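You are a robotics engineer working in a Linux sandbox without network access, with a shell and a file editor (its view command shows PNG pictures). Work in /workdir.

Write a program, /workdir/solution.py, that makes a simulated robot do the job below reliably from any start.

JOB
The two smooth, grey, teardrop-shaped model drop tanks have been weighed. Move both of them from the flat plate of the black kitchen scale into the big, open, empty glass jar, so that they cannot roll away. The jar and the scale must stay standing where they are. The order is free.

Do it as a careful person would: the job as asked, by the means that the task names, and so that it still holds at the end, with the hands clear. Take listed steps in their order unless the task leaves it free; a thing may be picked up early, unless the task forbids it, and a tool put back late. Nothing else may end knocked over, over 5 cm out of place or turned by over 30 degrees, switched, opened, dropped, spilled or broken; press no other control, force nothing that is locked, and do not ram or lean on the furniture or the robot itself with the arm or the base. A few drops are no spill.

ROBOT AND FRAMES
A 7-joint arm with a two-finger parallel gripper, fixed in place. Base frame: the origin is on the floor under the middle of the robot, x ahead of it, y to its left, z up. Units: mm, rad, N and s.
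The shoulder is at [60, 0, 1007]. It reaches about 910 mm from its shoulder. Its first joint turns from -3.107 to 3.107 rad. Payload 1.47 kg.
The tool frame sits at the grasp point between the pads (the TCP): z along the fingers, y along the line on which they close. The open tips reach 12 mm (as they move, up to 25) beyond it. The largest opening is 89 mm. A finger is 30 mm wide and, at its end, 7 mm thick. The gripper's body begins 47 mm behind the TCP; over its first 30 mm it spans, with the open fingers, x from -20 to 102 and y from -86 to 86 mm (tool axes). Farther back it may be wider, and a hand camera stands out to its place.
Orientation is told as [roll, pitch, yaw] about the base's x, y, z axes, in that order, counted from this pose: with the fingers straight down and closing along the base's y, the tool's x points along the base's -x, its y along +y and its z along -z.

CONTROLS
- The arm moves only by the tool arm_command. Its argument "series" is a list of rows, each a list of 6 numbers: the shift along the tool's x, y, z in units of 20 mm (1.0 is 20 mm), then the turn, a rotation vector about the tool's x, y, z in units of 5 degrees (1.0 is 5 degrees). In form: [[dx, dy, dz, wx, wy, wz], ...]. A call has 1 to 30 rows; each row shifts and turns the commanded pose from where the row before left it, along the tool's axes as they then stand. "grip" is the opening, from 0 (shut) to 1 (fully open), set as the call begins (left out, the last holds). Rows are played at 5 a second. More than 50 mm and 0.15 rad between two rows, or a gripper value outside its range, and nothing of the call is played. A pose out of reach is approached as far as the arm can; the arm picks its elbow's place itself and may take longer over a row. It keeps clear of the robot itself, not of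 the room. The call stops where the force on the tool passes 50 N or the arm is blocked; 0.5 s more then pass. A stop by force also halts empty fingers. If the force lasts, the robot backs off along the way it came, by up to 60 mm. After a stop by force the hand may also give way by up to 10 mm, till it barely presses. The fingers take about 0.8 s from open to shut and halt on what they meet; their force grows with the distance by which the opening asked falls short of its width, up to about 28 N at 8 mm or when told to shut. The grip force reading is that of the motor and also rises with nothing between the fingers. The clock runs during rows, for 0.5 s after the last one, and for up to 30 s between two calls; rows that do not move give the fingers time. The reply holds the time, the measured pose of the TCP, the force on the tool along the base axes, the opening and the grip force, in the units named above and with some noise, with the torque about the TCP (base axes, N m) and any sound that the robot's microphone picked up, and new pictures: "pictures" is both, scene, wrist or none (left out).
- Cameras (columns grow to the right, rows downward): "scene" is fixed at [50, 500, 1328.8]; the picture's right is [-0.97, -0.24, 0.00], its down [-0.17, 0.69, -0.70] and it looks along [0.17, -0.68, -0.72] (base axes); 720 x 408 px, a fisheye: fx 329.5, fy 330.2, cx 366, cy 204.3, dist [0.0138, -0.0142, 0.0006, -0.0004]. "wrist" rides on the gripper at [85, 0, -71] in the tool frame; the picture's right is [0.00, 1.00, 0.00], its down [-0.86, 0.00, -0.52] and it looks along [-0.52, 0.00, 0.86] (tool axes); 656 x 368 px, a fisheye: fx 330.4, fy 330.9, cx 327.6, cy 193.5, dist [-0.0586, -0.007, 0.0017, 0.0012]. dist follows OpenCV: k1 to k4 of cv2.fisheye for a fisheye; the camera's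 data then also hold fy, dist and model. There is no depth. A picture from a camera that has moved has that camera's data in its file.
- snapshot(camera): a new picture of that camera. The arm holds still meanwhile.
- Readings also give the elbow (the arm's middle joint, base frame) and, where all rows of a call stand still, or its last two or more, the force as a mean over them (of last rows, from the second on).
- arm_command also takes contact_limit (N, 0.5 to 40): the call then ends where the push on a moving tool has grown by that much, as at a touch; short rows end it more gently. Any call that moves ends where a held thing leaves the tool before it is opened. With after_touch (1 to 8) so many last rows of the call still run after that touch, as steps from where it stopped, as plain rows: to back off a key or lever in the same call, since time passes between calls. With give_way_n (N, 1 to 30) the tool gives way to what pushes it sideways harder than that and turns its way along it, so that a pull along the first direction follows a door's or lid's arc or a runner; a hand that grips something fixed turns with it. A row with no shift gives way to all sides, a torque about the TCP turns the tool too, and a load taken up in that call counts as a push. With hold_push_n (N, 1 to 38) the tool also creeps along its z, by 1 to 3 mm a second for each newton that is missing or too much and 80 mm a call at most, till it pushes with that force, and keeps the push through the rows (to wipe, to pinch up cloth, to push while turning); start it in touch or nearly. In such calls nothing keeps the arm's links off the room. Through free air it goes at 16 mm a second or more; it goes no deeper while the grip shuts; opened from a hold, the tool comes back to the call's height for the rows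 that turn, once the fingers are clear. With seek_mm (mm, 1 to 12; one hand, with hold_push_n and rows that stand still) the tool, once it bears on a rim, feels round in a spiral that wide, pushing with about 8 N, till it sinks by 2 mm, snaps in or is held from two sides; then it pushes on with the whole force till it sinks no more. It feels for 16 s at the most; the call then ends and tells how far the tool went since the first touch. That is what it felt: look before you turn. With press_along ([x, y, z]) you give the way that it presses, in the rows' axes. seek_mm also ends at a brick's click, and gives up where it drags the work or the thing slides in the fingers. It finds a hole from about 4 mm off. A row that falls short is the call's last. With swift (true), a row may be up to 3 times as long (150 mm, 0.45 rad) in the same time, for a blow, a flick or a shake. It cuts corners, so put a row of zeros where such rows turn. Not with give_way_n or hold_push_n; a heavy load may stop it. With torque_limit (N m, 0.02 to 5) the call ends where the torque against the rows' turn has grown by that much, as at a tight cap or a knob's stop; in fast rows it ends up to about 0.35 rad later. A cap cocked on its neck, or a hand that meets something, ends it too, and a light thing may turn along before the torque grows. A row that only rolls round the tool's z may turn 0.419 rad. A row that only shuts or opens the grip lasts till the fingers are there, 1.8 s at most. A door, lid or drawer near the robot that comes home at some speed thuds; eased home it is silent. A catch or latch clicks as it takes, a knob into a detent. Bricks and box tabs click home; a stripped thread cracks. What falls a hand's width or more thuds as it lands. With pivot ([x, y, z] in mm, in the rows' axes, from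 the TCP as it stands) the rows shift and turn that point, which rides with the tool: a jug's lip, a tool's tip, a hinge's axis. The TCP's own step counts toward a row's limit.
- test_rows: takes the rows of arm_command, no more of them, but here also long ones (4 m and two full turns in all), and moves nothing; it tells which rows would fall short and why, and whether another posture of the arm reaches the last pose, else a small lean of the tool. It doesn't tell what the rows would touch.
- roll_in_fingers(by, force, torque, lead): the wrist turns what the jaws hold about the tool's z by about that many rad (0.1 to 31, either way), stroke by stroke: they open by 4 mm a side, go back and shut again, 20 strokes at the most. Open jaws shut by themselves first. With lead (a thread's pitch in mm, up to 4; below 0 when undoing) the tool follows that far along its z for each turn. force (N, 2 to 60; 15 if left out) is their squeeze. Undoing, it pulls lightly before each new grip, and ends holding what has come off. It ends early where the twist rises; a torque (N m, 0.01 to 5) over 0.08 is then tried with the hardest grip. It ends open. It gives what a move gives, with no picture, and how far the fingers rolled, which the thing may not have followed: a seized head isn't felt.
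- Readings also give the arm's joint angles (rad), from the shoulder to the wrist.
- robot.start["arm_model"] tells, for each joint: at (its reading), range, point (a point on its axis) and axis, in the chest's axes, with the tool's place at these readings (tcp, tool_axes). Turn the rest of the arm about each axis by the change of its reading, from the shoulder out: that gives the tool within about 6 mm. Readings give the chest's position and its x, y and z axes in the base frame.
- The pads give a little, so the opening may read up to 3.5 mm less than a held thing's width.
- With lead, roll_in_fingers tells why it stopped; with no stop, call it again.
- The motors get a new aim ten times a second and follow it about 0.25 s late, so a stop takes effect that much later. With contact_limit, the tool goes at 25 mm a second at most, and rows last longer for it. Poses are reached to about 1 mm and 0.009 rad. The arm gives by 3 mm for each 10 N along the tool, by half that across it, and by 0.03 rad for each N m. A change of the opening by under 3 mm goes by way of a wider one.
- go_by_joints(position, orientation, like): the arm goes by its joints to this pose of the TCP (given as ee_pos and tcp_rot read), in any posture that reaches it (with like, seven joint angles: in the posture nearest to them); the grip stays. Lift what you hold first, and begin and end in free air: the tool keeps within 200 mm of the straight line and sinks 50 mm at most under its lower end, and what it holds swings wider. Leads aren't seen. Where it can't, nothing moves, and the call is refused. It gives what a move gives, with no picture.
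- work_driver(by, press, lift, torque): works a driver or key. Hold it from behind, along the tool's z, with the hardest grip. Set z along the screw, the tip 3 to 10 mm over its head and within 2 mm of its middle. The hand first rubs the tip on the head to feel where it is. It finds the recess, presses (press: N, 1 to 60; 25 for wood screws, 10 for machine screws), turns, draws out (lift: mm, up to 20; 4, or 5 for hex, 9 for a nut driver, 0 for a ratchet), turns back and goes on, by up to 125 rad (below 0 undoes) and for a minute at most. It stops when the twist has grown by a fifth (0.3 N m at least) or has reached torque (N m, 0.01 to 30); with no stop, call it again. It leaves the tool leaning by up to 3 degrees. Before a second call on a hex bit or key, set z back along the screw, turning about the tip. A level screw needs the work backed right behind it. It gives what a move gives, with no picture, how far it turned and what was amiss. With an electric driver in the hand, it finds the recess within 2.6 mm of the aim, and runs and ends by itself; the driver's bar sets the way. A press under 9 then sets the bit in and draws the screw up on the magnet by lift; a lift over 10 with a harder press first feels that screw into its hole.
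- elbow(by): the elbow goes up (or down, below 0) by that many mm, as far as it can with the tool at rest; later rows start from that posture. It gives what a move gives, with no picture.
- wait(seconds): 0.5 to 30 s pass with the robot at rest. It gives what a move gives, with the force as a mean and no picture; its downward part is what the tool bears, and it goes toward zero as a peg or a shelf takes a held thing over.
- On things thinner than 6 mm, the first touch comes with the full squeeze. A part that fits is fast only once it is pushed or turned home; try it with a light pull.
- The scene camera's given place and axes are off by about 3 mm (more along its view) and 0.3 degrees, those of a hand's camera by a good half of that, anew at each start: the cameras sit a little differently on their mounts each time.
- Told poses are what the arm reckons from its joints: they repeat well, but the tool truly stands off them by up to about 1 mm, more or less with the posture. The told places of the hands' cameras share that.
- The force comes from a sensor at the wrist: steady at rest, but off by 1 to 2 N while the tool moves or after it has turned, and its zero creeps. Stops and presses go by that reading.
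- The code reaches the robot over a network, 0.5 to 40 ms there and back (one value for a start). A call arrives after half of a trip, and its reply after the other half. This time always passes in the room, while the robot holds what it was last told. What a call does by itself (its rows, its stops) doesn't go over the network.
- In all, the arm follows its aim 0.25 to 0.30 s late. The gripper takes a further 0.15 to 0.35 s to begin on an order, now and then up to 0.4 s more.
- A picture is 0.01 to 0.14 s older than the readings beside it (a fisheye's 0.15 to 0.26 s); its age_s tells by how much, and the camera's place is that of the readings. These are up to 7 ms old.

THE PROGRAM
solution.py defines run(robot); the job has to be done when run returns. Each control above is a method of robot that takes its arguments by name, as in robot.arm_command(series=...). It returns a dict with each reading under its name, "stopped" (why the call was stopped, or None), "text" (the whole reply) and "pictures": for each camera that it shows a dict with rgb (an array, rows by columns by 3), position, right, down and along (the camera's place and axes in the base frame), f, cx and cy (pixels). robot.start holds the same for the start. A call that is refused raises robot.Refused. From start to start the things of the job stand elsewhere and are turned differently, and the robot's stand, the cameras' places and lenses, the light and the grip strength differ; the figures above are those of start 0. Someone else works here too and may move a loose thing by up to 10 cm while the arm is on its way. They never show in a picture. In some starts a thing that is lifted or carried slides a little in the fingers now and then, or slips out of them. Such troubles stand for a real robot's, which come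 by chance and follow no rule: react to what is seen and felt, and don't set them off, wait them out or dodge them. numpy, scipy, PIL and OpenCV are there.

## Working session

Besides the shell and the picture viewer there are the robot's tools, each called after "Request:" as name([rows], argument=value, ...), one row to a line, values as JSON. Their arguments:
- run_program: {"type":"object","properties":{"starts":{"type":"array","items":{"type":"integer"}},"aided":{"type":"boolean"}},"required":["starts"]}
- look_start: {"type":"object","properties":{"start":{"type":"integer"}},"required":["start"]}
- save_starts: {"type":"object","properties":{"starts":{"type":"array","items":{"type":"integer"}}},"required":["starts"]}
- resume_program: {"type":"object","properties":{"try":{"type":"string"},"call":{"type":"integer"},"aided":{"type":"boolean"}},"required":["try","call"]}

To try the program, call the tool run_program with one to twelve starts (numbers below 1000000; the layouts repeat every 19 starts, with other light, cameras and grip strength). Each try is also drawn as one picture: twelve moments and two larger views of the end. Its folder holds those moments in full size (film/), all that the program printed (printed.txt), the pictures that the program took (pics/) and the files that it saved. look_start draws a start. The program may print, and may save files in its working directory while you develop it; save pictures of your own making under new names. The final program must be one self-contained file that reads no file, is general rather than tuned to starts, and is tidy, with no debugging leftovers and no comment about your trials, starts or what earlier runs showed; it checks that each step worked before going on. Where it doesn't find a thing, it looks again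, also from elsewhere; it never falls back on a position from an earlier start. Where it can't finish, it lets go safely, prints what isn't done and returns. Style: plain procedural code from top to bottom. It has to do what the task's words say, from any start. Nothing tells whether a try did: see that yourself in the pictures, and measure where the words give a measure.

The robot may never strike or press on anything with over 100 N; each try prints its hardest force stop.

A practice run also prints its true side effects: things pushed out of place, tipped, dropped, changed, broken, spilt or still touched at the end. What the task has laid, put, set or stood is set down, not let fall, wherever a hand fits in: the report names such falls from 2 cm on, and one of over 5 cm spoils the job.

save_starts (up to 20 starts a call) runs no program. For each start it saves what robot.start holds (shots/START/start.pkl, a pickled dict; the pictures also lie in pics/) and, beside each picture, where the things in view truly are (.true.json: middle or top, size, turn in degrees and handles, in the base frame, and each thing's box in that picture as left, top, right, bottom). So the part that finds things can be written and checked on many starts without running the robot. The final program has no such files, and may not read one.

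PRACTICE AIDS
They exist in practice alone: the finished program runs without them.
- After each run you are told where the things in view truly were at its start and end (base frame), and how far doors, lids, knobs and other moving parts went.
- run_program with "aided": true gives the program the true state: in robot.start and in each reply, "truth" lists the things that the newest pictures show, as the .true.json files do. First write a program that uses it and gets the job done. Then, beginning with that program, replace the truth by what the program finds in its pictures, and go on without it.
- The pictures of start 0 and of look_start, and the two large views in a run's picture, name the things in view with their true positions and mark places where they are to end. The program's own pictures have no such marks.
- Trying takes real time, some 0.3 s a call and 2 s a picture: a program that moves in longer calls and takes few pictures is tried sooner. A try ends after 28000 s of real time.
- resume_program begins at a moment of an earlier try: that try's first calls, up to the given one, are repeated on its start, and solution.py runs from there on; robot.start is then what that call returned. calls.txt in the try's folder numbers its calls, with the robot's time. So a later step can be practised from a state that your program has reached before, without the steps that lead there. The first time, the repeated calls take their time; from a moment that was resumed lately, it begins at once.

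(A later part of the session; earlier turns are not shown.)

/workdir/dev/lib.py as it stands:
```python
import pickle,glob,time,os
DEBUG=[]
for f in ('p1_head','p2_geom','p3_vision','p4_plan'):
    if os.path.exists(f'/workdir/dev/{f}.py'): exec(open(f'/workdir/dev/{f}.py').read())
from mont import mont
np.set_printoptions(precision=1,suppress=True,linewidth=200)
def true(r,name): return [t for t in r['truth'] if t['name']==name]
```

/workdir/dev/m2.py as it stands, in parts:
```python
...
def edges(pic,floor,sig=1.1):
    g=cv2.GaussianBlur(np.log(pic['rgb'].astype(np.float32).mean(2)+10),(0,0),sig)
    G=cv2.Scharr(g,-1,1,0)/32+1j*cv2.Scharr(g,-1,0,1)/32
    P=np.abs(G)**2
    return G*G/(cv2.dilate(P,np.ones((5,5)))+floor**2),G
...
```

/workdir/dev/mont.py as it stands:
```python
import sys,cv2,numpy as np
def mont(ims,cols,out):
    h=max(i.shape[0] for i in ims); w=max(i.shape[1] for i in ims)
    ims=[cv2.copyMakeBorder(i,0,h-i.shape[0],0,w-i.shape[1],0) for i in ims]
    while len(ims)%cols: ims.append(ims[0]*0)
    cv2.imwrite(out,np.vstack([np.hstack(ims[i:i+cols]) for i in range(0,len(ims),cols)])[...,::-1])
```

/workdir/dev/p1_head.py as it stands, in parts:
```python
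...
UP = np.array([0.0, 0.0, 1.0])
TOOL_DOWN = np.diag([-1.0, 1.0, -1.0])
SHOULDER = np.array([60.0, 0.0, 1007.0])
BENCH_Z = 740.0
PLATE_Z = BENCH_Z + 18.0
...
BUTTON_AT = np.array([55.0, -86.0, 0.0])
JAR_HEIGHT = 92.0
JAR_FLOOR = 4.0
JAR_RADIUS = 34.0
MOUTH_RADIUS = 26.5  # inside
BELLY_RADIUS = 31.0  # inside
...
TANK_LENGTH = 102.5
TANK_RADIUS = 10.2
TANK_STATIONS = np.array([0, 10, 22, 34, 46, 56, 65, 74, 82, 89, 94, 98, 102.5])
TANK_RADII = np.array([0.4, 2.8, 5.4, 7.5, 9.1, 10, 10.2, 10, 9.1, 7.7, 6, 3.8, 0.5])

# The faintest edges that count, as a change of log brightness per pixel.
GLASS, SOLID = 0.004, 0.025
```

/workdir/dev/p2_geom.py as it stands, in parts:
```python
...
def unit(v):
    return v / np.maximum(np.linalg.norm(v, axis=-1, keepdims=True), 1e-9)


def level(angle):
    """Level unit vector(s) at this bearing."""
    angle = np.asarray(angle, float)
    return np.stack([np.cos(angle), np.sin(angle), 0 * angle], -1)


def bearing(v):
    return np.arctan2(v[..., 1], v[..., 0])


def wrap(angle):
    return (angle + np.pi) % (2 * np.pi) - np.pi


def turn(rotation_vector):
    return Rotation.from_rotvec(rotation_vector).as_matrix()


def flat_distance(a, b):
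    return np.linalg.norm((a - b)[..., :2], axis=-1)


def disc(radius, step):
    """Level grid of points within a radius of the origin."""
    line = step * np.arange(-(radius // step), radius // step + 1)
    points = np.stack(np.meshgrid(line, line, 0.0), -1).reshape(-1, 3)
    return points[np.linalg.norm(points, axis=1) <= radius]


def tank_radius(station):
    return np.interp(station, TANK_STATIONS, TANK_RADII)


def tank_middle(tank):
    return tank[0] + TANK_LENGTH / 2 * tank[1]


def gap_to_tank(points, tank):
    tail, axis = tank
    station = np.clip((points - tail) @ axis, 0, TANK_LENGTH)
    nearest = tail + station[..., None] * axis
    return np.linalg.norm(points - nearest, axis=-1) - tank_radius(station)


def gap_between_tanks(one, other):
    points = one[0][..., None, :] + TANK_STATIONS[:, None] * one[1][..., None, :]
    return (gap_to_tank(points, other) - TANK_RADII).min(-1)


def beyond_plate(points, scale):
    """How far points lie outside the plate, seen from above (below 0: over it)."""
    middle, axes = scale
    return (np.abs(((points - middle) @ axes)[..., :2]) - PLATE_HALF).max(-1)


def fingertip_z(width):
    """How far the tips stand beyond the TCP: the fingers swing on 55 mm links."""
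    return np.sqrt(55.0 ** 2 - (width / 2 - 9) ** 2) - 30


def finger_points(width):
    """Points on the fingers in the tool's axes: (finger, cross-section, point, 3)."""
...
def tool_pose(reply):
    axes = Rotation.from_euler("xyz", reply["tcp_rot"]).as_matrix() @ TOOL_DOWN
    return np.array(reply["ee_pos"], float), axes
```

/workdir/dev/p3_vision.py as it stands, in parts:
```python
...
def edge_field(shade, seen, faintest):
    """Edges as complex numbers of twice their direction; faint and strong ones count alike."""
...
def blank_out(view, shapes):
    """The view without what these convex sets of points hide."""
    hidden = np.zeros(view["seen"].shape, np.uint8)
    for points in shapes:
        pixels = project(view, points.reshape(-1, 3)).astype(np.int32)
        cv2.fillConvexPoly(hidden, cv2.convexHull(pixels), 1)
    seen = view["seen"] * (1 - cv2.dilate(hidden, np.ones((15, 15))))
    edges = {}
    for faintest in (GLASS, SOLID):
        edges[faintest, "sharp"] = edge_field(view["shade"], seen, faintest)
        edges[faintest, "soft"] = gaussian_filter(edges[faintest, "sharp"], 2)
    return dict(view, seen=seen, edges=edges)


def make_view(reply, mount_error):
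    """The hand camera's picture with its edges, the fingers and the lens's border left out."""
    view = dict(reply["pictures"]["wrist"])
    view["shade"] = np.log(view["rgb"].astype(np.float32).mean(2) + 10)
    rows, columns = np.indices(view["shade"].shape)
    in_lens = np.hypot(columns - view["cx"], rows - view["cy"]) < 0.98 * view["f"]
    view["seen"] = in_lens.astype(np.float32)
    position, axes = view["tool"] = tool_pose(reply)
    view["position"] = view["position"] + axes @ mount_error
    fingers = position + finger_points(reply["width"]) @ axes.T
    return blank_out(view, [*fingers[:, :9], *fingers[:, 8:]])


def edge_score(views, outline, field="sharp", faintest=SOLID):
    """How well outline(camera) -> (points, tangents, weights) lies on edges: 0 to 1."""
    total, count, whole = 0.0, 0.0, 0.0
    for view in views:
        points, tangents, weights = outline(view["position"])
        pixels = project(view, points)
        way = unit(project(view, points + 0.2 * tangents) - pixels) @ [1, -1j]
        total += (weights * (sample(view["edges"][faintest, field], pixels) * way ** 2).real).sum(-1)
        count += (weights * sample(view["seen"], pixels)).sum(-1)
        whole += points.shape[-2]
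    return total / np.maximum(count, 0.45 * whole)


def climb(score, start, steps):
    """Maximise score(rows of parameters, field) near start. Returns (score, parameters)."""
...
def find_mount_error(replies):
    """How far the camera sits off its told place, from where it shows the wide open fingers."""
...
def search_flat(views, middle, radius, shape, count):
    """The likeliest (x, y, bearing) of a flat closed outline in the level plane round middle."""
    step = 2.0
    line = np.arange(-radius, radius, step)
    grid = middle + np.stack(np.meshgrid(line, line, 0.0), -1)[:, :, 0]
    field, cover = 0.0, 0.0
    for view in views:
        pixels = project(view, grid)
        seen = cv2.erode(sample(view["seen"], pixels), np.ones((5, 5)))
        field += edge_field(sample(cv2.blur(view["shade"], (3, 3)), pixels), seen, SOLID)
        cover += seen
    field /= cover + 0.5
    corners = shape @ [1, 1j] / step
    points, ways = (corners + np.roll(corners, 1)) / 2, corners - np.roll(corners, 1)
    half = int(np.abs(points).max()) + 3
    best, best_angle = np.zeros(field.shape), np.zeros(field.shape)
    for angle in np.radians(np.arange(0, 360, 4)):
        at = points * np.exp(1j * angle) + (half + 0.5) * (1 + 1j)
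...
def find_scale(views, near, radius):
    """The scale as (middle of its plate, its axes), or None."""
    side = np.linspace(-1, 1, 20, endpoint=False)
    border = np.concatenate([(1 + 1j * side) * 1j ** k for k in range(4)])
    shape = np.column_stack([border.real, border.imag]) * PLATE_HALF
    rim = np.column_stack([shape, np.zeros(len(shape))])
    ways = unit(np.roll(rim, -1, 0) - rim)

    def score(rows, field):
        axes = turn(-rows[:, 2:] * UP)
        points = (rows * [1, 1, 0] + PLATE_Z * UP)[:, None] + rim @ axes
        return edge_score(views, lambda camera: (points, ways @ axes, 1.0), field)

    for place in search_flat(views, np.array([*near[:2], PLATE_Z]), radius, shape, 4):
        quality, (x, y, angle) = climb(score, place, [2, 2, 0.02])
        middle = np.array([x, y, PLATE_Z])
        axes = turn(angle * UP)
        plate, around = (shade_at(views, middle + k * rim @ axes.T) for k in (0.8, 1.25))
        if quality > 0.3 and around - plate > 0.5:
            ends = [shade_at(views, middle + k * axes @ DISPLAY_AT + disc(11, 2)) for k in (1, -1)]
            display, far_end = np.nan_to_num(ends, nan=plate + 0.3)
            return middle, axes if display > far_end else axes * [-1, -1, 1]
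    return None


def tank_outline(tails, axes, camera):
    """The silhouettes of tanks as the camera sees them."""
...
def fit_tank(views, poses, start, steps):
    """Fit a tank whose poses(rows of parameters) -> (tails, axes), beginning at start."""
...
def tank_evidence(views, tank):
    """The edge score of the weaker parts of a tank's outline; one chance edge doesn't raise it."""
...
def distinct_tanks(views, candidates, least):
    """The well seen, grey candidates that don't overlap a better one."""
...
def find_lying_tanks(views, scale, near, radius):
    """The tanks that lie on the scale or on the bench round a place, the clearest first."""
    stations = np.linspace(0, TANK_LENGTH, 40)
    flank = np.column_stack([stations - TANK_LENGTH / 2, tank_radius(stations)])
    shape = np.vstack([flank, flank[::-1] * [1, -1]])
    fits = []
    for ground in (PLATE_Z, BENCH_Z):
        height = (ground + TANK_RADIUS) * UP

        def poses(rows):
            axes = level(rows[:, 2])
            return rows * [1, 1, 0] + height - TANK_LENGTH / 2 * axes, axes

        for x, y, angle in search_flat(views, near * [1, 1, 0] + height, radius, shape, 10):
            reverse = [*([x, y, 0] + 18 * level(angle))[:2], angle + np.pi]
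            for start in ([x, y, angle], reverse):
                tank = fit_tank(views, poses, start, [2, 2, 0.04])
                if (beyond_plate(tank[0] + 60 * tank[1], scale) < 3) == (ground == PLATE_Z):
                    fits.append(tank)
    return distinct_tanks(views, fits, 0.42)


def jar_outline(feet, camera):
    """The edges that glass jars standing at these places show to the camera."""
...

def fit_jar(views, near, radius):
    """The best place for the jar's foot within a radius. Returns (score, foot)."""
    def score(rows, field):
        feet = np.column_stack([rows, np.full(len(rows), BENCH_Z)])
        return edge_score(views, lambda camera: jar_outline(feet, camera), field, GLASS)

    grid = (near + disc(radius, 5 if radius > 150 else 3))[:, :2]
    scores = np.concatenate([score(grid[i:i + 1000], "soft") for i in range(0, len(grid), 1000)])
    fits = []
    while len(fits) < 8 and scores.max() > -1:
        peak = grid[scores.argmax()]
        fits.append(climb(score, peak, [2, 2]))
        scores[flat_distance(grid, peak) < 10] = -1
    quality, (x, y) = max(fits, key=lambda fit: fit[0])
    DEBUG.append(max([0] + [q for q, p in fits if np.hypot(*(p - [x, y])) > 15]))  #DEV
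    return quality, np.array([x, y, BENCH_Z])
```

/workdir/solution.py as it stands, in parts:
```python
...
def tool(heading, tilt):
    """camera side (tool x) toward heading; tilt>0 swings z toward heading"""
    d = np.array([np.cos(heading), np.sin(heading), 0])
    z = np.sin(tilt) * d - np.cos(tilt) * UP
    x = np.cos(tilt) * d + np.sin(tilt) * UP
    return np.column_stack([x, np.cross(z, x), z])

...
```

View /workdir/pics/a.png

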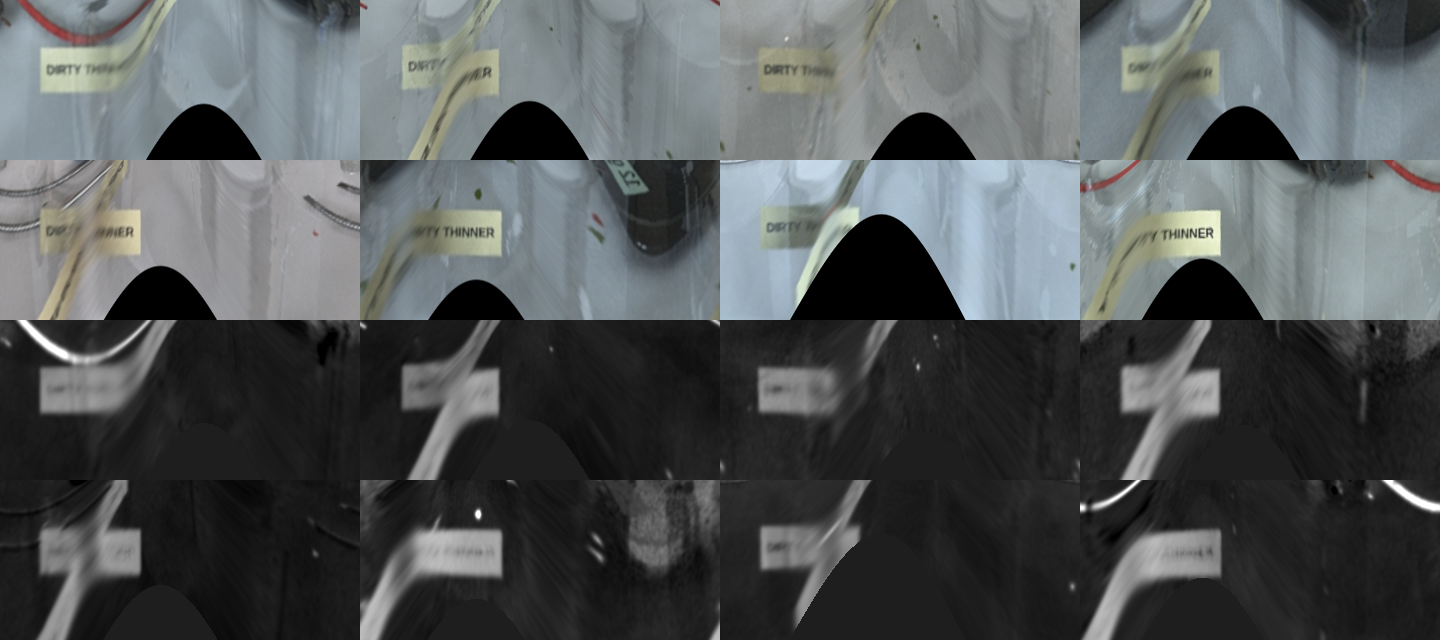

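```bash
cd /workdir/dev; python3 - <<'EOF'
s=open('p1_head.py').read()
s=s.replace('''
# The faintest edges that count, as a change of log brightness per pixel.
GLASS, SOLID = 0.004, 0.025
''','''TANK_COUNT = 2

FULL_OPENING = 89.0
TAIL_BITE = 21.0  # how much of the tail lies between the pads
RELEASE = 8.0  # how far the fingers open in the jar's mouth
REACH = 628.0  # from the shoulder to the wrist joint, the elbow still a little bent
WIDEST_HEADING = np.radians(152)  # the hand's turn from facing outward that its last joint allows
TRAVEL_Z = BENCH_Z + 190.0
TOUCH = 3.0  # N
''')
open('p1_head.py','w').write(s)
s=open('p3_vision.py').read()
s=s.replace('''    for faintest in (GLASS, SOLID):
        edges[faintest, "sharp"] = edge_field(view["shade"], seen, faintest)
        edges[faintest, "soft"] = gaussian_filter(edges[faintest, "sharp"], 2)
''','''    for kind, image, faintest in (("solid", "shade", 0.025), ("glass", "shade", 0.004), ("label", "yellow", 0.006)):
        edges[kind, "sharp"] = edge_field(view[image], seen, faintest)
        edges[kind, "soft"] = gaussian_filter(edges[kind, "sharp"], 2)
''').replace('field="sharp", faintest=SOLID','field="sharp", kind="solid"').replace('[faintest, field]','[kind, field]').replace('seen, SOLID)','seen, 0.025)').replace('field, GLASS)','field, "glass")')
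s=s.replace('''    view["shade"] = np.log(view["rgb"].astype(np.float32).mean(2) + 10)
''','''    rgb = view["rgb"].astype(np.float32) + 10
    view["shade"] = np.log(rgb.mean(2))
    view["yellow"] = np.log(rgb[..., :2].mean(2) / rgb[..., 2])
''')
s=s.replace('distinct_tanks(views, fits, 0.42)','distinct_tanks(views, fits, 0.3)').replace('if quality > 0.3 and around','if quality > 0.2 and around')
a=s.index('def fit_jar')
s=s[:a]+'''def label_score(views, foot):
    """How well the outline of the jar's tape label shows, whichever way the jar is turned."""
    facing = np.radians(np.arange(0, 360, 4))[:, None]
    arc = facing + np.tile(np.linspace(-0.82, 0.82, 12), 2)
    ends = facing + np.repeat([-0.87, 0.87], 3)
    heights = np.concatenate([np.repeat([34, 56.5], 12), np.tile([38, 45, 52], 2)])
    points = foot + JAR_RADIUS * level(np.hstack([arc, ends])) + heights[:, None] * UP
    tangents = np.hstack([level(arc + np.pi / 2), np.broadcast_to(UP, (*ends.shape, 3))])
    return edge_score(views, lambda camera: (points, tangents, 1.0), kind="label").max()


def fit_jar(views, near, radius):
    """The best place for the jar's foot within a radius. Returns (score, foot)."""
    def score(rows, field):
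        feet = np.column_stack([rows, np.full(len(rows), BENCH_Z)])
        return edge_score(views, lambda camera: jar_outline(feet, camera), field, "glass")

    grid = (near + disc(radius, 5 if radius > 150 else 3))[:, :2]
    scores = np.concatenate([score(grid[i:i + 1000], "soft") for i in range(0, len(grid), 1000)])
    fits = []
    while len(fits) < 8 and scores.max() > -1:
        peak = grid[scores.argmax()]
        quality, (x, y) = climb(score, peak, [2, 2])
        foot = np.array([x, y, BENCH_Z])
        fits.append((quality + 0.4 * label_score(views, foot), foot))
        scores[flat_distance(grid, peak) < 10] = -1
    q, f = max(fits, key=lambda fit: fit[0])  #DEV
    DEBUG.append(("jar", q, max([0] + [q for q, p in fits if flat_distance(p, f) > 15]), f[:2]))  #DEV
    return max(fits, key=lambda fit: fit[0])


def find_standing_tanks(views, jar):
    """The tanks that stand in the jar, on their noses or on their tails."""
    grid = np.array([[*low[:2], *high[:2], JAR_FLOOR] for low in disc(27, 4.5) for high in disc(25, 4.5)])
    fits = []
    for on_nose in (True, False):
        def poses(rows):
            low = jar + rows[:, [0, 1, 4]]
            upward = unit(jar + rows[:, 2:] * [1, 1, 0] + JAR_HEIGHT * UP - low)
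            return (low + TANK_LENGTH * upward, -upward) if on_nose else (low, upward)

        scores = edge_score(views, lambda camera: tank_outline(*poses(grid), camera), "soft")
        for _ in range(14 if on_nose else 4):
            peak = grid[scores.argmax()]
            fits.append(fit_tank(views, poses, peak, [2, 2, 2, 2, 1.5]))
            scores[np.linalg.norm(grid - peak, axis=1) < 16] = -1
    fits = [tank for tank in fits if flat_distance(tank_middle(tank), jar) < MOUTH_RADIUS]
    return distinct_tanks(views, fits, 0.15)[:TANK_COUNT]


def find_held_tank(view, width):
    """The pose, in the tool's axes, of a tank held by its tail."""
    position, axes = view["tool"]
    bite = np.interp(width / 2 + 0.7, TANK_RADII[:7], TANK_STATIONS[:7])

    def poses(rows):
        slant, skew, station, x = rows.T
        ways = unit(np.column_stack([np.cos(slant), skew, np.sin(slant)]))
        tails = np.outer(x, [1, 0, 0]) + fingertip_z(width) * UP - station[:, None] * ways
        return position + tails @ axes.T, ways @ axes.T

    grid = np.array(list(itertools.product(np.radians(np.arange(0, 120, 3)), np.linspace(-0.15, 0.15, 11),
                                           bite + np.arange(-6, 7, 3), np.arange(-12, 13, 4))))
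    scores = edge_score([view], lambda camera: tank_outline(*poses(grid), camera), "soft")
    tail, axis = fit_tank([view], poses, grid[scores.argmax()], [0.03, 0.015, 1, 2])
    DEBUG.append(("held", tank_evidence([view], (tail, axis)), grid[scores.argmax()], bite))  #DEV
    return (tail - position) @ axes, axis @ axes


def without_held_tank(view, held):
    """The view without what the tank in the hand hides."""
    tail, axis = carried(held, view["tool"])
    outline = tank_outline(tail[None], axis[None], view["position"])[0]
    return blank_out(view, [np.vstack([outline[0], tail + TANK_LENGTH * axis])])
'''
open('p3_vision.py','w').write(s)
s=open('p2_geom.py').read()
s+='''

def tool_axes(heading, tilt):
    """The camera's side of the hand faces the heading; tilt swings the fingers that way too."""
    return turn(heading * UP) @ turn([0, -tilt, 0]) @ np.diag([1.0, -1.0, -1.0])


def raised(pose, by):
    return pose[0] + by * UP, pose[1]


def carried(held, pose):
    """Where a tank, given in the tool's axes, is at this pose of the tool."""
    return pose[0] + pose[1] @ held[0], pose[1] @ held[1]
'''
open('p2_geom.py','w').write(s)
EOF
cat > p4_plan.py <<'EOF'


# ---------------------------------------------------------------- planning

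def heading_and_lean(pose):
    """Split the tool's turn into a heading, counted from outward, and the lean that remains."""
    whole = pose[1] @ tool_axes(0, 0).T
    _, _, z, w = Rotation.from_matrix(whole).as_quat()
    twist = 2 * np.arctan2(z, w)
    lean = Rotation.from_matrix(turn(-twist * UP) @ whole).as_rotvec()
    return wrap(twist - bearing(pose[0] - SHOULDER) - 0.3) + 0.3, lean


def stretch(pose):
    """How far from the shoulder the wrist joint has to be; it sits 76 mm off the tool's axis."""
    arm = (pose[0] - SHOULDER) @ pose[1] - [0, 0, 247]
    return np.hypot(np.hypot(arm[0], arm[1]) - 76, arm[2])


def reachable(pose, spare=0.0):
    return stretch(pose) < REACH - spare and abs(heading_and_lean(pose)[0]) < WIDEST_HEADING


def drawn_in(pose):
    """The pose, moved toward the robot as far as it takes to reach it."""
    position, axes = pose
    for _ in range(60):
        if stretch((position, axes)) > REACH:
            position = position - 5 * level(bearing(position - SHOULDER))
    return position, axes


def hand_clearance(pose, opening, scene, other_tanks):
    """The least room that the hand has on coming straight down to a pose and closing there."""
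    position, axes = pose
    fingers = np.vstack([finger_points(width).reshape(-1, 3) for width in (opening, opening - 14)])
    body = np.mgrid[-20:21:20, -65:66:26, -77:-46:30].reshape(3, -1).T
    camera = np.mgrid[40:103:31, -30:31:30, -90:-46:43].reshape(3, -1).T
    shank = np.mgrid[-45:46:45, -55:56:22, -200:-79:30].reshape(3, -1).T
    wrist = disc(120, 30) - 240 * UP
    points = position + np.vstack([fingers, body, camera, shank, wrist]) @ axes.T
    heights = points[:, 2]
    middle, scale_axes = scene["scale"]
    gaps = [np.maximum(flat_distance(points, scene["jar"]) - JAR_RADIUS - 5, heights - BENCH_Z - 115),
            np.where(heights < PLATE_Z + 4.5, flat_distance(points, middle + scale_axes @ BUTTON_AT) - 16, 99),
            np.where(heights < PLATE_Z + 1, beyond_plate(points, scene["scale"]) - 4, 99)]
    for tank in other_tanks:
        gaps.append(gap_to_tank(np.maximum(points, [-np.inf, -np.inf, tank[0][2]]), tank) - 1)
    return np.min(gaps)


def grip_pose(tank, grip):
    """The tool's pose for a grip on a lying tank, the fingers' lowest corner just off the ground."""
    tail, axis = tank
    tilt, roll = np.radians(grip["tilt"]), np.radians(grip["roll"])
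    depth = TANK_RADIUS - 1.5 - (grip["opening"] / 2 + 7) * abs(np.sin(roll))
    if grip["by_tail"]:
        station = TAIL_BITE - depth / np.tan(tilt)
    else:
        station = 63 - grip["way"] * 15 * (1 - grip["tilt"] / 45)
    axes = turn(roll * axis) @ tool_axes(bearing(grip["way"] * axis), tilt)
    over_corner = np.array([-15 + depth * np.sin(tilt), 0, 25 - depth * np.cos(tilt)])
    return tail + station * axis - axes @ over_corner, axes


def plan_grip(tank, by_tail, scene, other_tanks, spare=0.0):
    """The best grip on the tail (for the jar) or on the belly (to turn the tank round), or None."""
    if by_tail:
        choices = itertools.product((0,), (30, 22), (50, 42, 35), (1,))
    else:
        choices = itertools.product((0, 7, -7, 14, -14), (38, 29), (0, 12, 24, 36), (1, -1))
    best, least = None, 0.0
    for roll, opening, tilt, way in choices:
        grip = {"by_tail": by_tail, "roll": roll, "opening": opening, "tilt": tilt, "way": way}
        pose = grip_pose(tank, grip)
        if reachable(pose, spare) and reachable(raised(pose, 45), spare):
            room = hand_clearance(pose, opening, scene, other_tanks) - spare / 2
            if room > 3:
                return grip
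            if room > least:
                best, least = grip, room
    return best


def plan_lay_down(held, pose, scene, other_tanks):
    """A pose that lays the held tank on a free part of the plate, its tail easy to take."""
    axis = pose[1] @ held[1]
    droop = np.clip(np.arcsin(axis[2]), -0.2, 0.2)
    levelled = turn(droop * unit(np.cross(UP, axis))) @ pose[1]
    body = held[0] + TANK_STATIONS[:, None] * held[1]
    lowest = min((body @ levelled[2] - TANK_RADII).min(), (finger_points(32) @ levelled[2]).min() - 1.2)
    middle, scale_axes = scene["scale"]
    options = []
    for x, y, angle in itertools.product(range(-45, 46, 15), range(-60, 61, 15), range(0, 360, 15)):
        axes = turn(np.radians(angle) * UP) @ levelled
        position = middle + scale_axes @ [x, y, 0] - axes @ (held[0] + 60 * held[1])
        goal = np.array([*position[:2], PLATE_Z - lowest]), axes
        tank = carried(held, goal)
        gaps = [gap_between_tanks(tank, other) for other in other_tanks]
        if min([gap_to_tank(middle + scale_axes @ BUTTON_AT, tank), *gaps]) > 22 and reachable(raised(goal, 45)):
            off_outward = abs(wrap(bearing(tank[1]) - bearing(position - SHOULDER)))
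            swing = abs(heading_and_lean(goal)[0] - heading_and_lean(pose)[0])
            cost = 60 * max(off_outward, 1.0) + 20 * swing + 0.5 * np.hypot(x, y) + 0.3 * stretch(goal)
            options.append((cost, goal, tank))
    options.sort(key=lambda option: option[0])
    free = [(goal, tank) for _, goal, tank in options if hand_clearance(goal, 36, scene, other_tanks) > 5]
    for goal, (tail, axis) in free:
        lying = np.array([*tail[:2], PLATE_Z + TANK_RADIUS]), level(bearing(axis))
        if plan_grip(lying, True, scene, other_tanks, spare=15):
            return goal
    return min((goal for goal, _ in free), key=stretch, default=None)


def plan_insertion(held, width, scene, heading_now, tried):
    """The pose at which to let go in the jar: as low as leaves room all round. None if there is none."""
    jar, inside = scene["jar"], scene["inside"]
    slant = np.arctan2(held[1][2], held[1][0])
    fingers = finger_points(width + RELEASE).reshape(-1, 3)
    stations = np.arange(2.5, TANK_LENGTH + 1, 5)
    swept = np.where(stations < 78, TANK_RADIUS + 1, tank_radius(stations))

    def lay_out(rows, heading):
        """Rows hold the tank's place in the mouth, its lean and its height over the jar's floor."""
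        axes = turn(np.column_stack([rows[:, 2:4], 0 * rows[:, 0]])) @ tool_axes(heading, slant - np.pi / 2)
        ways = axes @ held[1]
        in_mouth = jar + rows[:, :3] * [1, 1, 0] + JAR_HEIGHT * UP
        noses = in_mouth + ways * ((JAR_FLOOR + np.abs(rows[:, 4]) - JAR_HEIGHT) / ways[:, 2])[:, None]
        tails = noses - TANK_LENGTH * ways
        positions = tails - axes @ held[0]
        hand = positions[:, None] + fingers @ axes.transpose(0, 2, 1)
        body = tails[:, None] + stations[:, None] * ways[:, None]
        inward, above = MOUTH_RADIUS - flat_distance(hand, jar), hand[..., 2] - BENCH_Z - JAR_HEIGHT
        off_rim = np.where((inward > 0) & (above > 0), np.hypot(inward, above), np.maximum(inward, above))
        wall = np.interp(body[..., 2] - BENCH_Z, [70, 80], [BELLY_RADIUS, MOUTH_RADIUS])
        room = np.minimum(off_rim.min(1), (wall - flat_distance(body, jar) - swept).min(1))
        cost = np.abs(rows[:, 4]) + 1.5 * np.maximum(4.5 - room, 0) ** 2 + 5 * np.hypot(*ways.T[:2])
        for other in inside:
            cost += 0.1 * np.maximum(4 - (gap_to_tank(body, other) - swept).min(1), 0) ** 2
            cost += 0.3 * np.maximum(6 - gap_to_tank(hand, other).min(1), 0) ** 2
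        if not inside:  # the first tank is to lean on the near wall and leave the rest free
            cost += 100 * np.abs(ways @ level(heading) - 0.05)
        return cost, room, positions, axes

    options = []
    for degrees in (-145, -125, -105, -85, -65, 65, 85, 105, 125, 145):
        heading = bearing(jar - SHOULDER) + np.radians(degrees)
        start = [*(-10 * level(heading))[:2], 0, 0, 5]
        _, best = climb(lambda rows, _: -lay_out(rows, heading)[0], start, [2, 2, 0.04, 0.04, 2])
        cost, room, position, axes = (part[0] for part in lay_out(best[None], heading))
        above = position - 110 * axes @ held[1], axes
        if room > 1.5 and abs(best[4]) < 13 and reachable((position, axes)) and reachable(above):
            cost += 0.5 * abs(np.radians(degrees) - heading_now)
            cost += 20 * sum(axes[:, 0] @ earlier[1][:, 0] > 0.9 for earlier in tried)
            options.append((cost, (position, axes)))
            DEBUG.append(("option", degrees, cost, room, best))  #DEV
    return min(options, key=lambda option: option[0])[1] if options else None
EOF
cat > p5_move.py <<'EOF'


# ---------------------------------------------------------------- moving
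# arm is a dict of the robot, its newest reply and the hand camera's mount error.

def rows_between(start, goal, step):
    """Rows along a straight line; the hand turns the way round that its last joint allows."""
    (heading, lean), (goal_heading, goal_lean) = heading_and_lean(start), heading_and_lean(goal)
    heading += bearing(start[0] - SHOULDER)
    goal_heading += bearing(goal[0] - SHOULDER)
    angle = np.hypot(goal_heading - heading, np.linalg.norm(goal_lean - lean))
    count = int(max(np.linalg.norm(goal[0] - start[0]) / step, angle / 0.11)) + 1
    shift = (goal[0] - start[0]) / count
    rows, axes = [], start[1]
    for share in np.arange(1, count + 1) / count:
        following = (turn((heading + share * (goal_heading - heading)) * UP)
                     @ turn(lean + share * (goal_lean - lean)) @ tool_axes(0, 0))
        spin = Rotation.from_matrix(axes.T @ following).as_rotvec(degrees=True)
        rows.append(np.concatenate([shift @ axes / 20, spin / 5]).tolist())
        axes = following
    return rows


def where(arm):
    return tool_pose(arm["reply"])


def short_of(arm, goal):
    """How far the tool is from a pose; a turn counts as it moves a point 100 mm out."""
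    position, axes = where(arm)
    return max(np.linalg.norm(position - goal[0]), 100 * Rotation.from_matrix(axes.T @ goal[1]).magnitude())


def move(arm, goal, step=30.0, **options):
    """Go straight to a pose. Tells whether the tool got there."""
    rows = rows_between(where(arm), goal, step)
    for first in range(0, len(rows), 30):
        arm["reply"] = arm["robot"].arm_command(series=rows[first:first + 30], **options)
        if arm["reply"]["stopped"]:
            DEBUG.append(("STOP", arm["reply"]["clock"], arm["reply"]["stopped"][:110], short_of(arm, goal), arm["reply"]["joint angles"]))  #DEV
            break
    DEBUG.append(("move", arm["reply"]["clock"], where(arm)[0], short_of(arm, goal), np.array(arm["reply"]["joint angles"]), arm["reply"]["width"]))  #DEV
    return short_of(arm, goal) < 4


def feel_to(arm, goal):
    """Go slowly to a pose and stop at a touch."""
    return move(arm, goal, step=4.0, contact_limit=TOUCH)


def rise(arm):
    position, axes = where(arm)
    if position[2] < TRAVEL_Z - 5:
        move(arm, drawn_in((np.array([*position[:2], TRAVEL_Z]), axes)), step=20.0)


def travel(arm, goal):
    """Go to a pose high above the bench, in another posture of the arm if need be."""
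    rise(arm)
    if move(arm, goal) or move(arm, goal):
        return True
    orientation = Rotation.from_matrix(goal[1] @ TOOL_DOWN.T).as_euler("xyz")
    try:
        arm["reply"] = arm["robot"].go_by_joints(position=goal[0].tolist(), orientation=orientation.tolist())
        DEBUG.append(("JOINTS", arm["reply"]["joint angles"]))  #DEV
    except arm["robot"].Refused:
        DEBUG.append(("REFUSED",))  #DEV
        return False
    return short_of(arm, goal) < 4


def come_down_to(arm, goal):
    """Travel to above a pose and sink to it."""
    above = drawn_in(raised(goal, max(TRAVEL_Z - goal[0][2], 0)))
    return travel(arm, above) and move(arm, goal, step=15.0)


def set_opening(arm, width):
    arm["reply"] = arm["robot"].arm_command(series=[[0.0] * 6] * 3, grip=float(min(width / FULL_OPENING, 1)))


def holds_something(arm):
    return arm["reply"]["width"] > 2.5 and arm["reply"]["grip_force"] > 5


def take_picture(arm):
    arm["reply"] = arm["robot"].arm_command(series=[[0.0] * 6], pictures="wrist")
    SHOTS.append((len(DEBUG), arm["reply"])); DEBUG.append(("pic", len(SHOTS) - 1))  #DEV
    return arm["reply"]


def look(arm):
    return make_view(take_picture(arm), arm["mount_error"])


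def overhead_pose(spot, height):
    """The pose in which the camera looks straight down on a spot from this far over the bench."""
    outward = bearing(spot - SHOULDER)
    position = np.array([*spot[:2], BENCH_Z + height - 104]) - 37 * level(outward)
    return drawn_in((position, tool_axes(outward, np.radians(31))))


def look_down_on(arm, spot, height):
    travel(arm, overhead_pose(spot, height))
    return look(arm)
EOF
cat > p6_job.py <<'EOF'


# ---------------------------------------------------------------- the job
# scene is a dict of what was last seen: the scale, the jar's foot and the tanks inside it.

def around_robot(degrees, radius):
    return SHOULDER + radius * level(np.radians(degrees))


def survey(arm, scene):
    """Look over the bench, farther and farther round, till the scale and the jar are found."""
    set_opening(arm, FULL_OPENING)
    for degrees, radius in ((45, 570), (45, 430), (45, 700), (80, 570), (10, 570), (-30, 570)):
        replies = []
        for aside in (20, 0, -20):
            travel(arm, overhead_pose(around_robot(degrees + aside, radius), 375))
            replies.append(take_picture(arm))
        if not arm["mount_error"].any():
            arm["mount_error"] = find_mount_error(replies)
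        views = [make_view(reply, arm["mount_error"]) for reply in replies]
        scene["scale"] = find_scale(views, around_robot(degrees, radius), 420) or scene["scale"]
        quality, jar = fit_jar(views, around_robot(degrees, radius), 380)
        if quality > 0.28:
            scene["jar"] = jar
        if scene["scale"] is not None and scene["jar"] is not None:
            return True
    return False


def clear_of_jar(tanks, jar):
    """Seen from the side, a tank in the jar can look like one that lies behind it."""
    return [tank for tank in tanks if gap_to_tank(np.array([*jar[:2], tank[0][2]]), tank) > JAR_RADIUS - 6]


def search_scale(arm, scene):
    """The tanks on and near the scale."""
    middle = scene["scale"][0]
    sideways = level(bearing(middle - SHOULDER) + np.pi / 2)
    views = [look_down_on(arm, middle + aside * sideways, 295) for aside in (45, -45)]
    scene["scale"] = find_scale(views, middle, 280) or scene["scale"]
    return clear_of_jar(find_lying_tanks(views, scene["scale"], scene["scale"][0], 240), scene["jar"])


def search_bench(arm, scene):
    """Look for a stray tank, round the jar first and then all over the bench."""
    spots = [around_robot(degrees, radius) for radius, order in ((500, 1), (720, -1))
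             for degrees in (80, 62, 45, 28, 10)[::order]]
    for spot in [scene["jar"], *spots]:
        view = look_down_on(arm, spot, 300)
        tanks = clear_of_jar(find_lying_tanks([view], scene["scale"], spot, 240), scene["jar"])
        if tanks:
            return tanks
    return []


def inspect_jar(arm, scene, heading):
    """Look at the jar from two sides and note its place and contents. Tells whether it was there."""
    for _ in range(3):
        axes = tool_axes(bearing(scene["jar"] - SHOULDER) + heading, np.radians(-10))
        views = []
        for aside in (-75, 75):
            travel(arm, drawn_in((scene["jar"] + 230 * UP + axes @ [35, aside, 0], axes)))
            view = look(arm)
            if holds_something(arm):
                view = without_held_tank(view, find_held_tank(view, arm["reply"]["width"]))
            views.append(view)
        quality, jar = fit_jar(views, scene["jar"], 140)
        if quality < 0.25:
            heading = -heading
            continue
        shift, scene["jar"] = flat_distance(jar, scene["jar"]), jar
        if shift < 25:
            scene["inside"] = find_standing_tanks(views, jar)
            DEBUG.append(("inside", [tank_middle(t) for t in scene["inside"]]))  #DEV
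            return True
    return False


def nearer_side(arm):
    """The heading for looking at the jar that takes the smaller turn of the hand."""
    return np.copysign(np.radians(115), heading_and_lean(where(arm))[0])


def pick_up(arm, tank, grip, scene):
    """Take a lying tank and lift it a little. Returns its pose in the tool's axes, or None."""
    set_opening(arm, grip["opening"])
    if not come_down_to(arm, raised(grip_pose(tank, grip), 45)):
        return None
    tanks = find_lying_tanks([look(arm)], scene["scale"], tank_middle(tank), 140)
    tanks.sort(key=lambda other: flat_distance(other[0], tank[0]))
    if not tanks or flat_distance(tanks[0][0], tank[0]) > 10 or tanks[0][1] @ tank[1] < 0.98:
        print("The tank is no longer where it was; looking again.")
        return None
    tank, pose = tanks[0], grip_pose(tanks[0], grip)
    move(arm, raised(pose, 28), step=8.0)
    if feel_to(arm, pose):
        set_opening(arm, 0)
        position, axes = where(arm)
        narrowest, widest = (6, 13) if grip["by_tail"] else (15, 26)
        if narrowest < arm["reply"]["width"] < widest:
            move(arm, raised(pose, 45), step=8.0)
            return ((tank[0] - position) @ axes, tank[1] @ axes) if holds_something(arm) else None
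        set_opening(arm, grip["opening"])
    print("The fingers didn't get a proper hold; looking again.")
    move(arm, raised(where(arm), 45), step=8.0)
    return None


def lay_on_scale(arm, held, scene, other_tanks, picked_at):
    """Lay the held tank down so that its tail can be taken, or else back where it was."""
    goal = plan_lay_down(held, picked_at, scene, other_tanks) or picked_at
    above = raised(goal, 45)
    way = np.linspace(where(arm)[0], above[0], 20)
    if flat_distance(way, scene["jar"]).min() > 150 and abs(way[0, 2] - way[-1, 2]) < 10:
        move(arm, above, step=15.0)
    if holds_something(arm) and (short_of(arm, above) < 4 or come_down_to(arm, above)):
        feel_to(arm, goal)
    elif holds_something(arm) and come_down_to(arm, raised(picked_at, 45)):
        feel_to(arm, picked_at)
    set_opening(arm, arm["reply"]["width"] + 14)
    move(arm, raised(where(arm), 45), step=8.0)


def jar_still_there(view, held, jar):
    views = [without_held_tank(view, held)]
    here, foot = fit_jar(views, jar, 2)
    anywhere, _ = fit_jar(views, jar, 110)
    return flat_distance(foot, jar) < 7 and here > max(0.12, 0.75 * anywhere)


def lower_into_jar(arm, held, goal, scene):
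    """Slide the tank down its own axis, watching it and the jar. Tells whether it may be let go."""
    way, width = goal[1] @ held[1], arm["reply"]["width"]
    for back in (70, 35, 0):
        stage = goal[0] - back * way, goal[1]
        if not feel_to(arm, stage) and short_of(arm, goal) > 8:
            print("Something is in the way at the jar; looking again.")
            return False
        view = look(arm)
        if abs(arm["reply"]["width"] - width) > 1.3:
            print("The tank has slid in the fingers; looking again.")
            return False
        if not jar_still_there(view, held, scene["jar"]):
            print("The jar isn't seen where it was; looking again.")
            return False
    return True


def stand_in_jar(arm, scene):
    """Stand the tank, held by its tail, in the jar. If that fails it stays in the hand."""
    tried = []
    for _ in range(5):
        if not holds_something(arm) or not inspect_jar(arm, scene, nearer_side(arm)):
            return
        view = look(arm)
        if not holds_something(arm):
            return
        width = arm["reply"]["width"]
        held = find_held_tank(view, width)
        DEBUG.append(("heldat", tank_middle(carried(held, where(arm))), np.degrees(np.arctan2(held[1][2], held[1][0]))))  #DEV
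        goal = plan_insertion(held, width, scene, heading_and_lean(where(arm))[0], tried)
        if goal is None:
            return
        tried.append(goal)
        above = goal[0] - 115 * goal[1] @ held[1], goal[1]
        if not travel(arm, above):
            continue
        if lower_into_jar(arm, held, goal, scene):
            set_opening(arm, arm["reply"]["width"] + RELEASE)
            take_picture(arm)  #DEV
        move(arm, above, step=6.0)


def choose_grip(tanks, scene, tails_allowed):
    """Of the lying tanks, one that can be taken: (tank, grip, the other tanks), or None."""
    for by_tail in (tails_allowed, not tails_allowed):
        for tank in tanks:
            others = [other for other in tanks if other is not tank]
            grip = plan_grip(tank, by_tail, scene, others)
            if grip:
                return tank, grip, others
    return None


def move_tanks(arm):
    """Do the job. Returns what isn't done, or None."""
    scene = {"scale": None, "jar": None, "inside": []}
    if not survey(arm, scene):
        return "the scale and the jar weren't both found, so no tank was moved"
    misses = 0
    for _ in range(14):
        rise(arm)
        set_opening(arm, FULL_OPENING)
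        tanks = search_scale(arm, scene)
        if not tanks and len(scene["inside"]) < TANK_COUNT:
            for degrees in (115, 60, -115):
                if inspect_jar(arm, scene, np.radians(degrees)) and len(scene["inside"]) == TANK_COUNT:
                    break
            else:
                tanks = search_bench(arm, scene)
        if not tanks:
            break
        choice = choose_grip(tanks, scene, misses % 3 < 2)
        if choice is None:
            return "a tank lies where the hand can't take it safely"
        tank, grip, others = choice
        DEBUG.append(("grip", tank_middle(tank), grip))  #DEV
        held = pick_up(arm, tank, grip, scene)
        misses = misses + 1 if held is None else 0
        if held is None:
            continue
        picked_at = raised(where(arm), -45)
        if grip["by_tail"]:
            stand_in_jar(arm, scene)
            if holds_something(arm):
                held = find_held_tank(look(arm), arm["reply"]["width"])
        if holds_something(arm):
            lay_on_scale(arm, held, scene, others, picked_at)
        if grip["by_tail"] and not inspect_jar(arm, scene, nearer_side(arm)):
            scene["jar"] = None
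            if not survey(arm, scene):
                return "the jar is no longer to be found"
    if len(scene["inside"]) < TANK_COUNT:
        return f"only {len(scene['inside'])} of the {TANK_COUNT} tanks can be seen in the jar"
    return None


def run(robot):
    arm = {"robot": robot, "reply": robot.start, "mount_error": np.zeros(3)}
    undone = move_tanks(arm)
    rise(arm)
    print(f"Not done: {undone}." if undone else "Both tanks stand in the jar.")
EOF
cat > devtail.py <<'EOF'

DEBUG, SHOTS = [], []
_run = run
def run(robot):
    import pickle
    try:
        _run(robot)
    finally:
        pickle.dump((DEBUG, SHOTS), open("log.pkl", "wb"))
EOF
cat > build.sh <<'EOF'
cd /workdir/dev
if [ "$1" = final ]; then cat p[1-6]_*.py | grep -v '#DEV' > ../solution.py; else cat p[1-6]_*.py devtail.py > ../solution.py; fi
python3 -m py_compile ../solution.py; wc -l ../solution.py
EOF
sh build.sh
cat > t6.py <<'EOF'
from lib import *
np.set_printoptions(precision=2)
S=pickle.load(open('../runs/003_start0/shots.pkl','rb'))
S1=pickle.load(open('../shots/0/start.pkl','rb')); me=find_mount_error([S1]); print(DEBUG)
for i in (3,4,11,12):
    r=S[i][1]; v=make_view(r,me); t0=time.time(); h=find_held_tank(v,r['width']); print(DEBUG[-1],np.degrees(np.arctan2(h[1][2],h[1][0])),tank_middle(carried(h,v['tool'])),[t['centre'] for t in true(r,'model drop tank')],time.time()-t0)
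jar=np.array([374,490,740.]); th=np.radians(50); a=np.array([np.cos(th),0,np.sin(th)]); h=(np.array([-15+8.7/np.sin(th),0,25])-21*a,a)
DEBUG.clear(); t0=time.time(); g=plan_insertion(h,9,dict(jar=jar,inside=[]),2,[]); print(DEBUG[-1],time.time()-t0)
t=carried(h,g); n=t[0]+102.5*t[1]; n[2]=744; top=jar+92*UP+23*level(bearing(t[0]-jar)); ax=unit(n-top)
DEBUG.clear(); g=plan_insertion(h,9,dict(jar=jar,inside=[(n-102.5*ax,ax)]),2,[])
for d in DEBUG: print(d[1],round(d[2],1),round(d[3],1),d[4])
EOF
python3 t6.py
```

```text
997 ../solution.py
[('mount', np.float64(0.7081019028287219), array([-0.63, -1.5 , -3.35]))]
('held', np.float64(0.356679188105604), array([ 0.84,  0.  , 23.62, -8.  ]), np.float64(20.615384615384613)) 53.67228217179515 [545.48 327.58 811.65] [[549.0, 332.0, 808.0], [615.0, 296.0, 769.0]] 0.2749500274658203
('held', np.float64(0.23658387313926008), array([ 0.94,  0.  , 26.62,  0.  ]), np.float64(20.615384615384613)) 55.89076072393171 [377.64 489.06 904.1 ] [[383.0, 487.0, 899.0], [615.0, 296.0, 769.0]] 0.1972486972808838
('held', np.float64(0.13520536755800935), array([ 0.89, -0.03, 30.86, -4.  ]), np.float64(24.857142857142858)) 50.82811266146075 [608.98 294.99 810.02] [[382.0, 479.0, 795.0], [615.0, 296.0, 808.0]] 0.22818756103515625
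('held', np.float64(0.1677134236825525), array([ 0.94, -0.03, 30.86,  0.  ]), np.float64(24.857142857142858)) 57.86746511713305 [381.47 497.57 902.41] [[382.0, 479.0, 795.0], [387.0, 495.0, 899.0]] 0.24586009979248047
('option', 145, np.float64(4.7327047047241955), np.float64(3.8701742083769166), array([ 9.95,  3.8 , -0.03,  0.04,  3.6 ])) 0.2504081726074219
-145 10.9 3.7 [-3.61 10.19 -0.08  0.15  5.7 ]
-125 13.8 3.7 [-7.8   8.25 -0.11  0.13  8.  ]
-105 15.1 3.5 [-10.64   5.19   0.     0.     9.1 ]
-85 12.6 3.8 [-10.36   4.94   0.     0.     4.4 ]
-65 7.7 3.6 [-11.41   2.33  -0.01   0.     3.  ]
85 18.4 3.1 [  4.92 -10.91  -0.07   0.13   9.7 ]
105 13.2 4.2 [ 3.53 -2.33 -0.03  0.27 11.  ]
125 11.1 4.1 [ 6.29 -0.39 -0.11  0.31  7.7 ]
145 13.3 3.8 [4.45 2.8  0.03 0.26 8.5 ]
```

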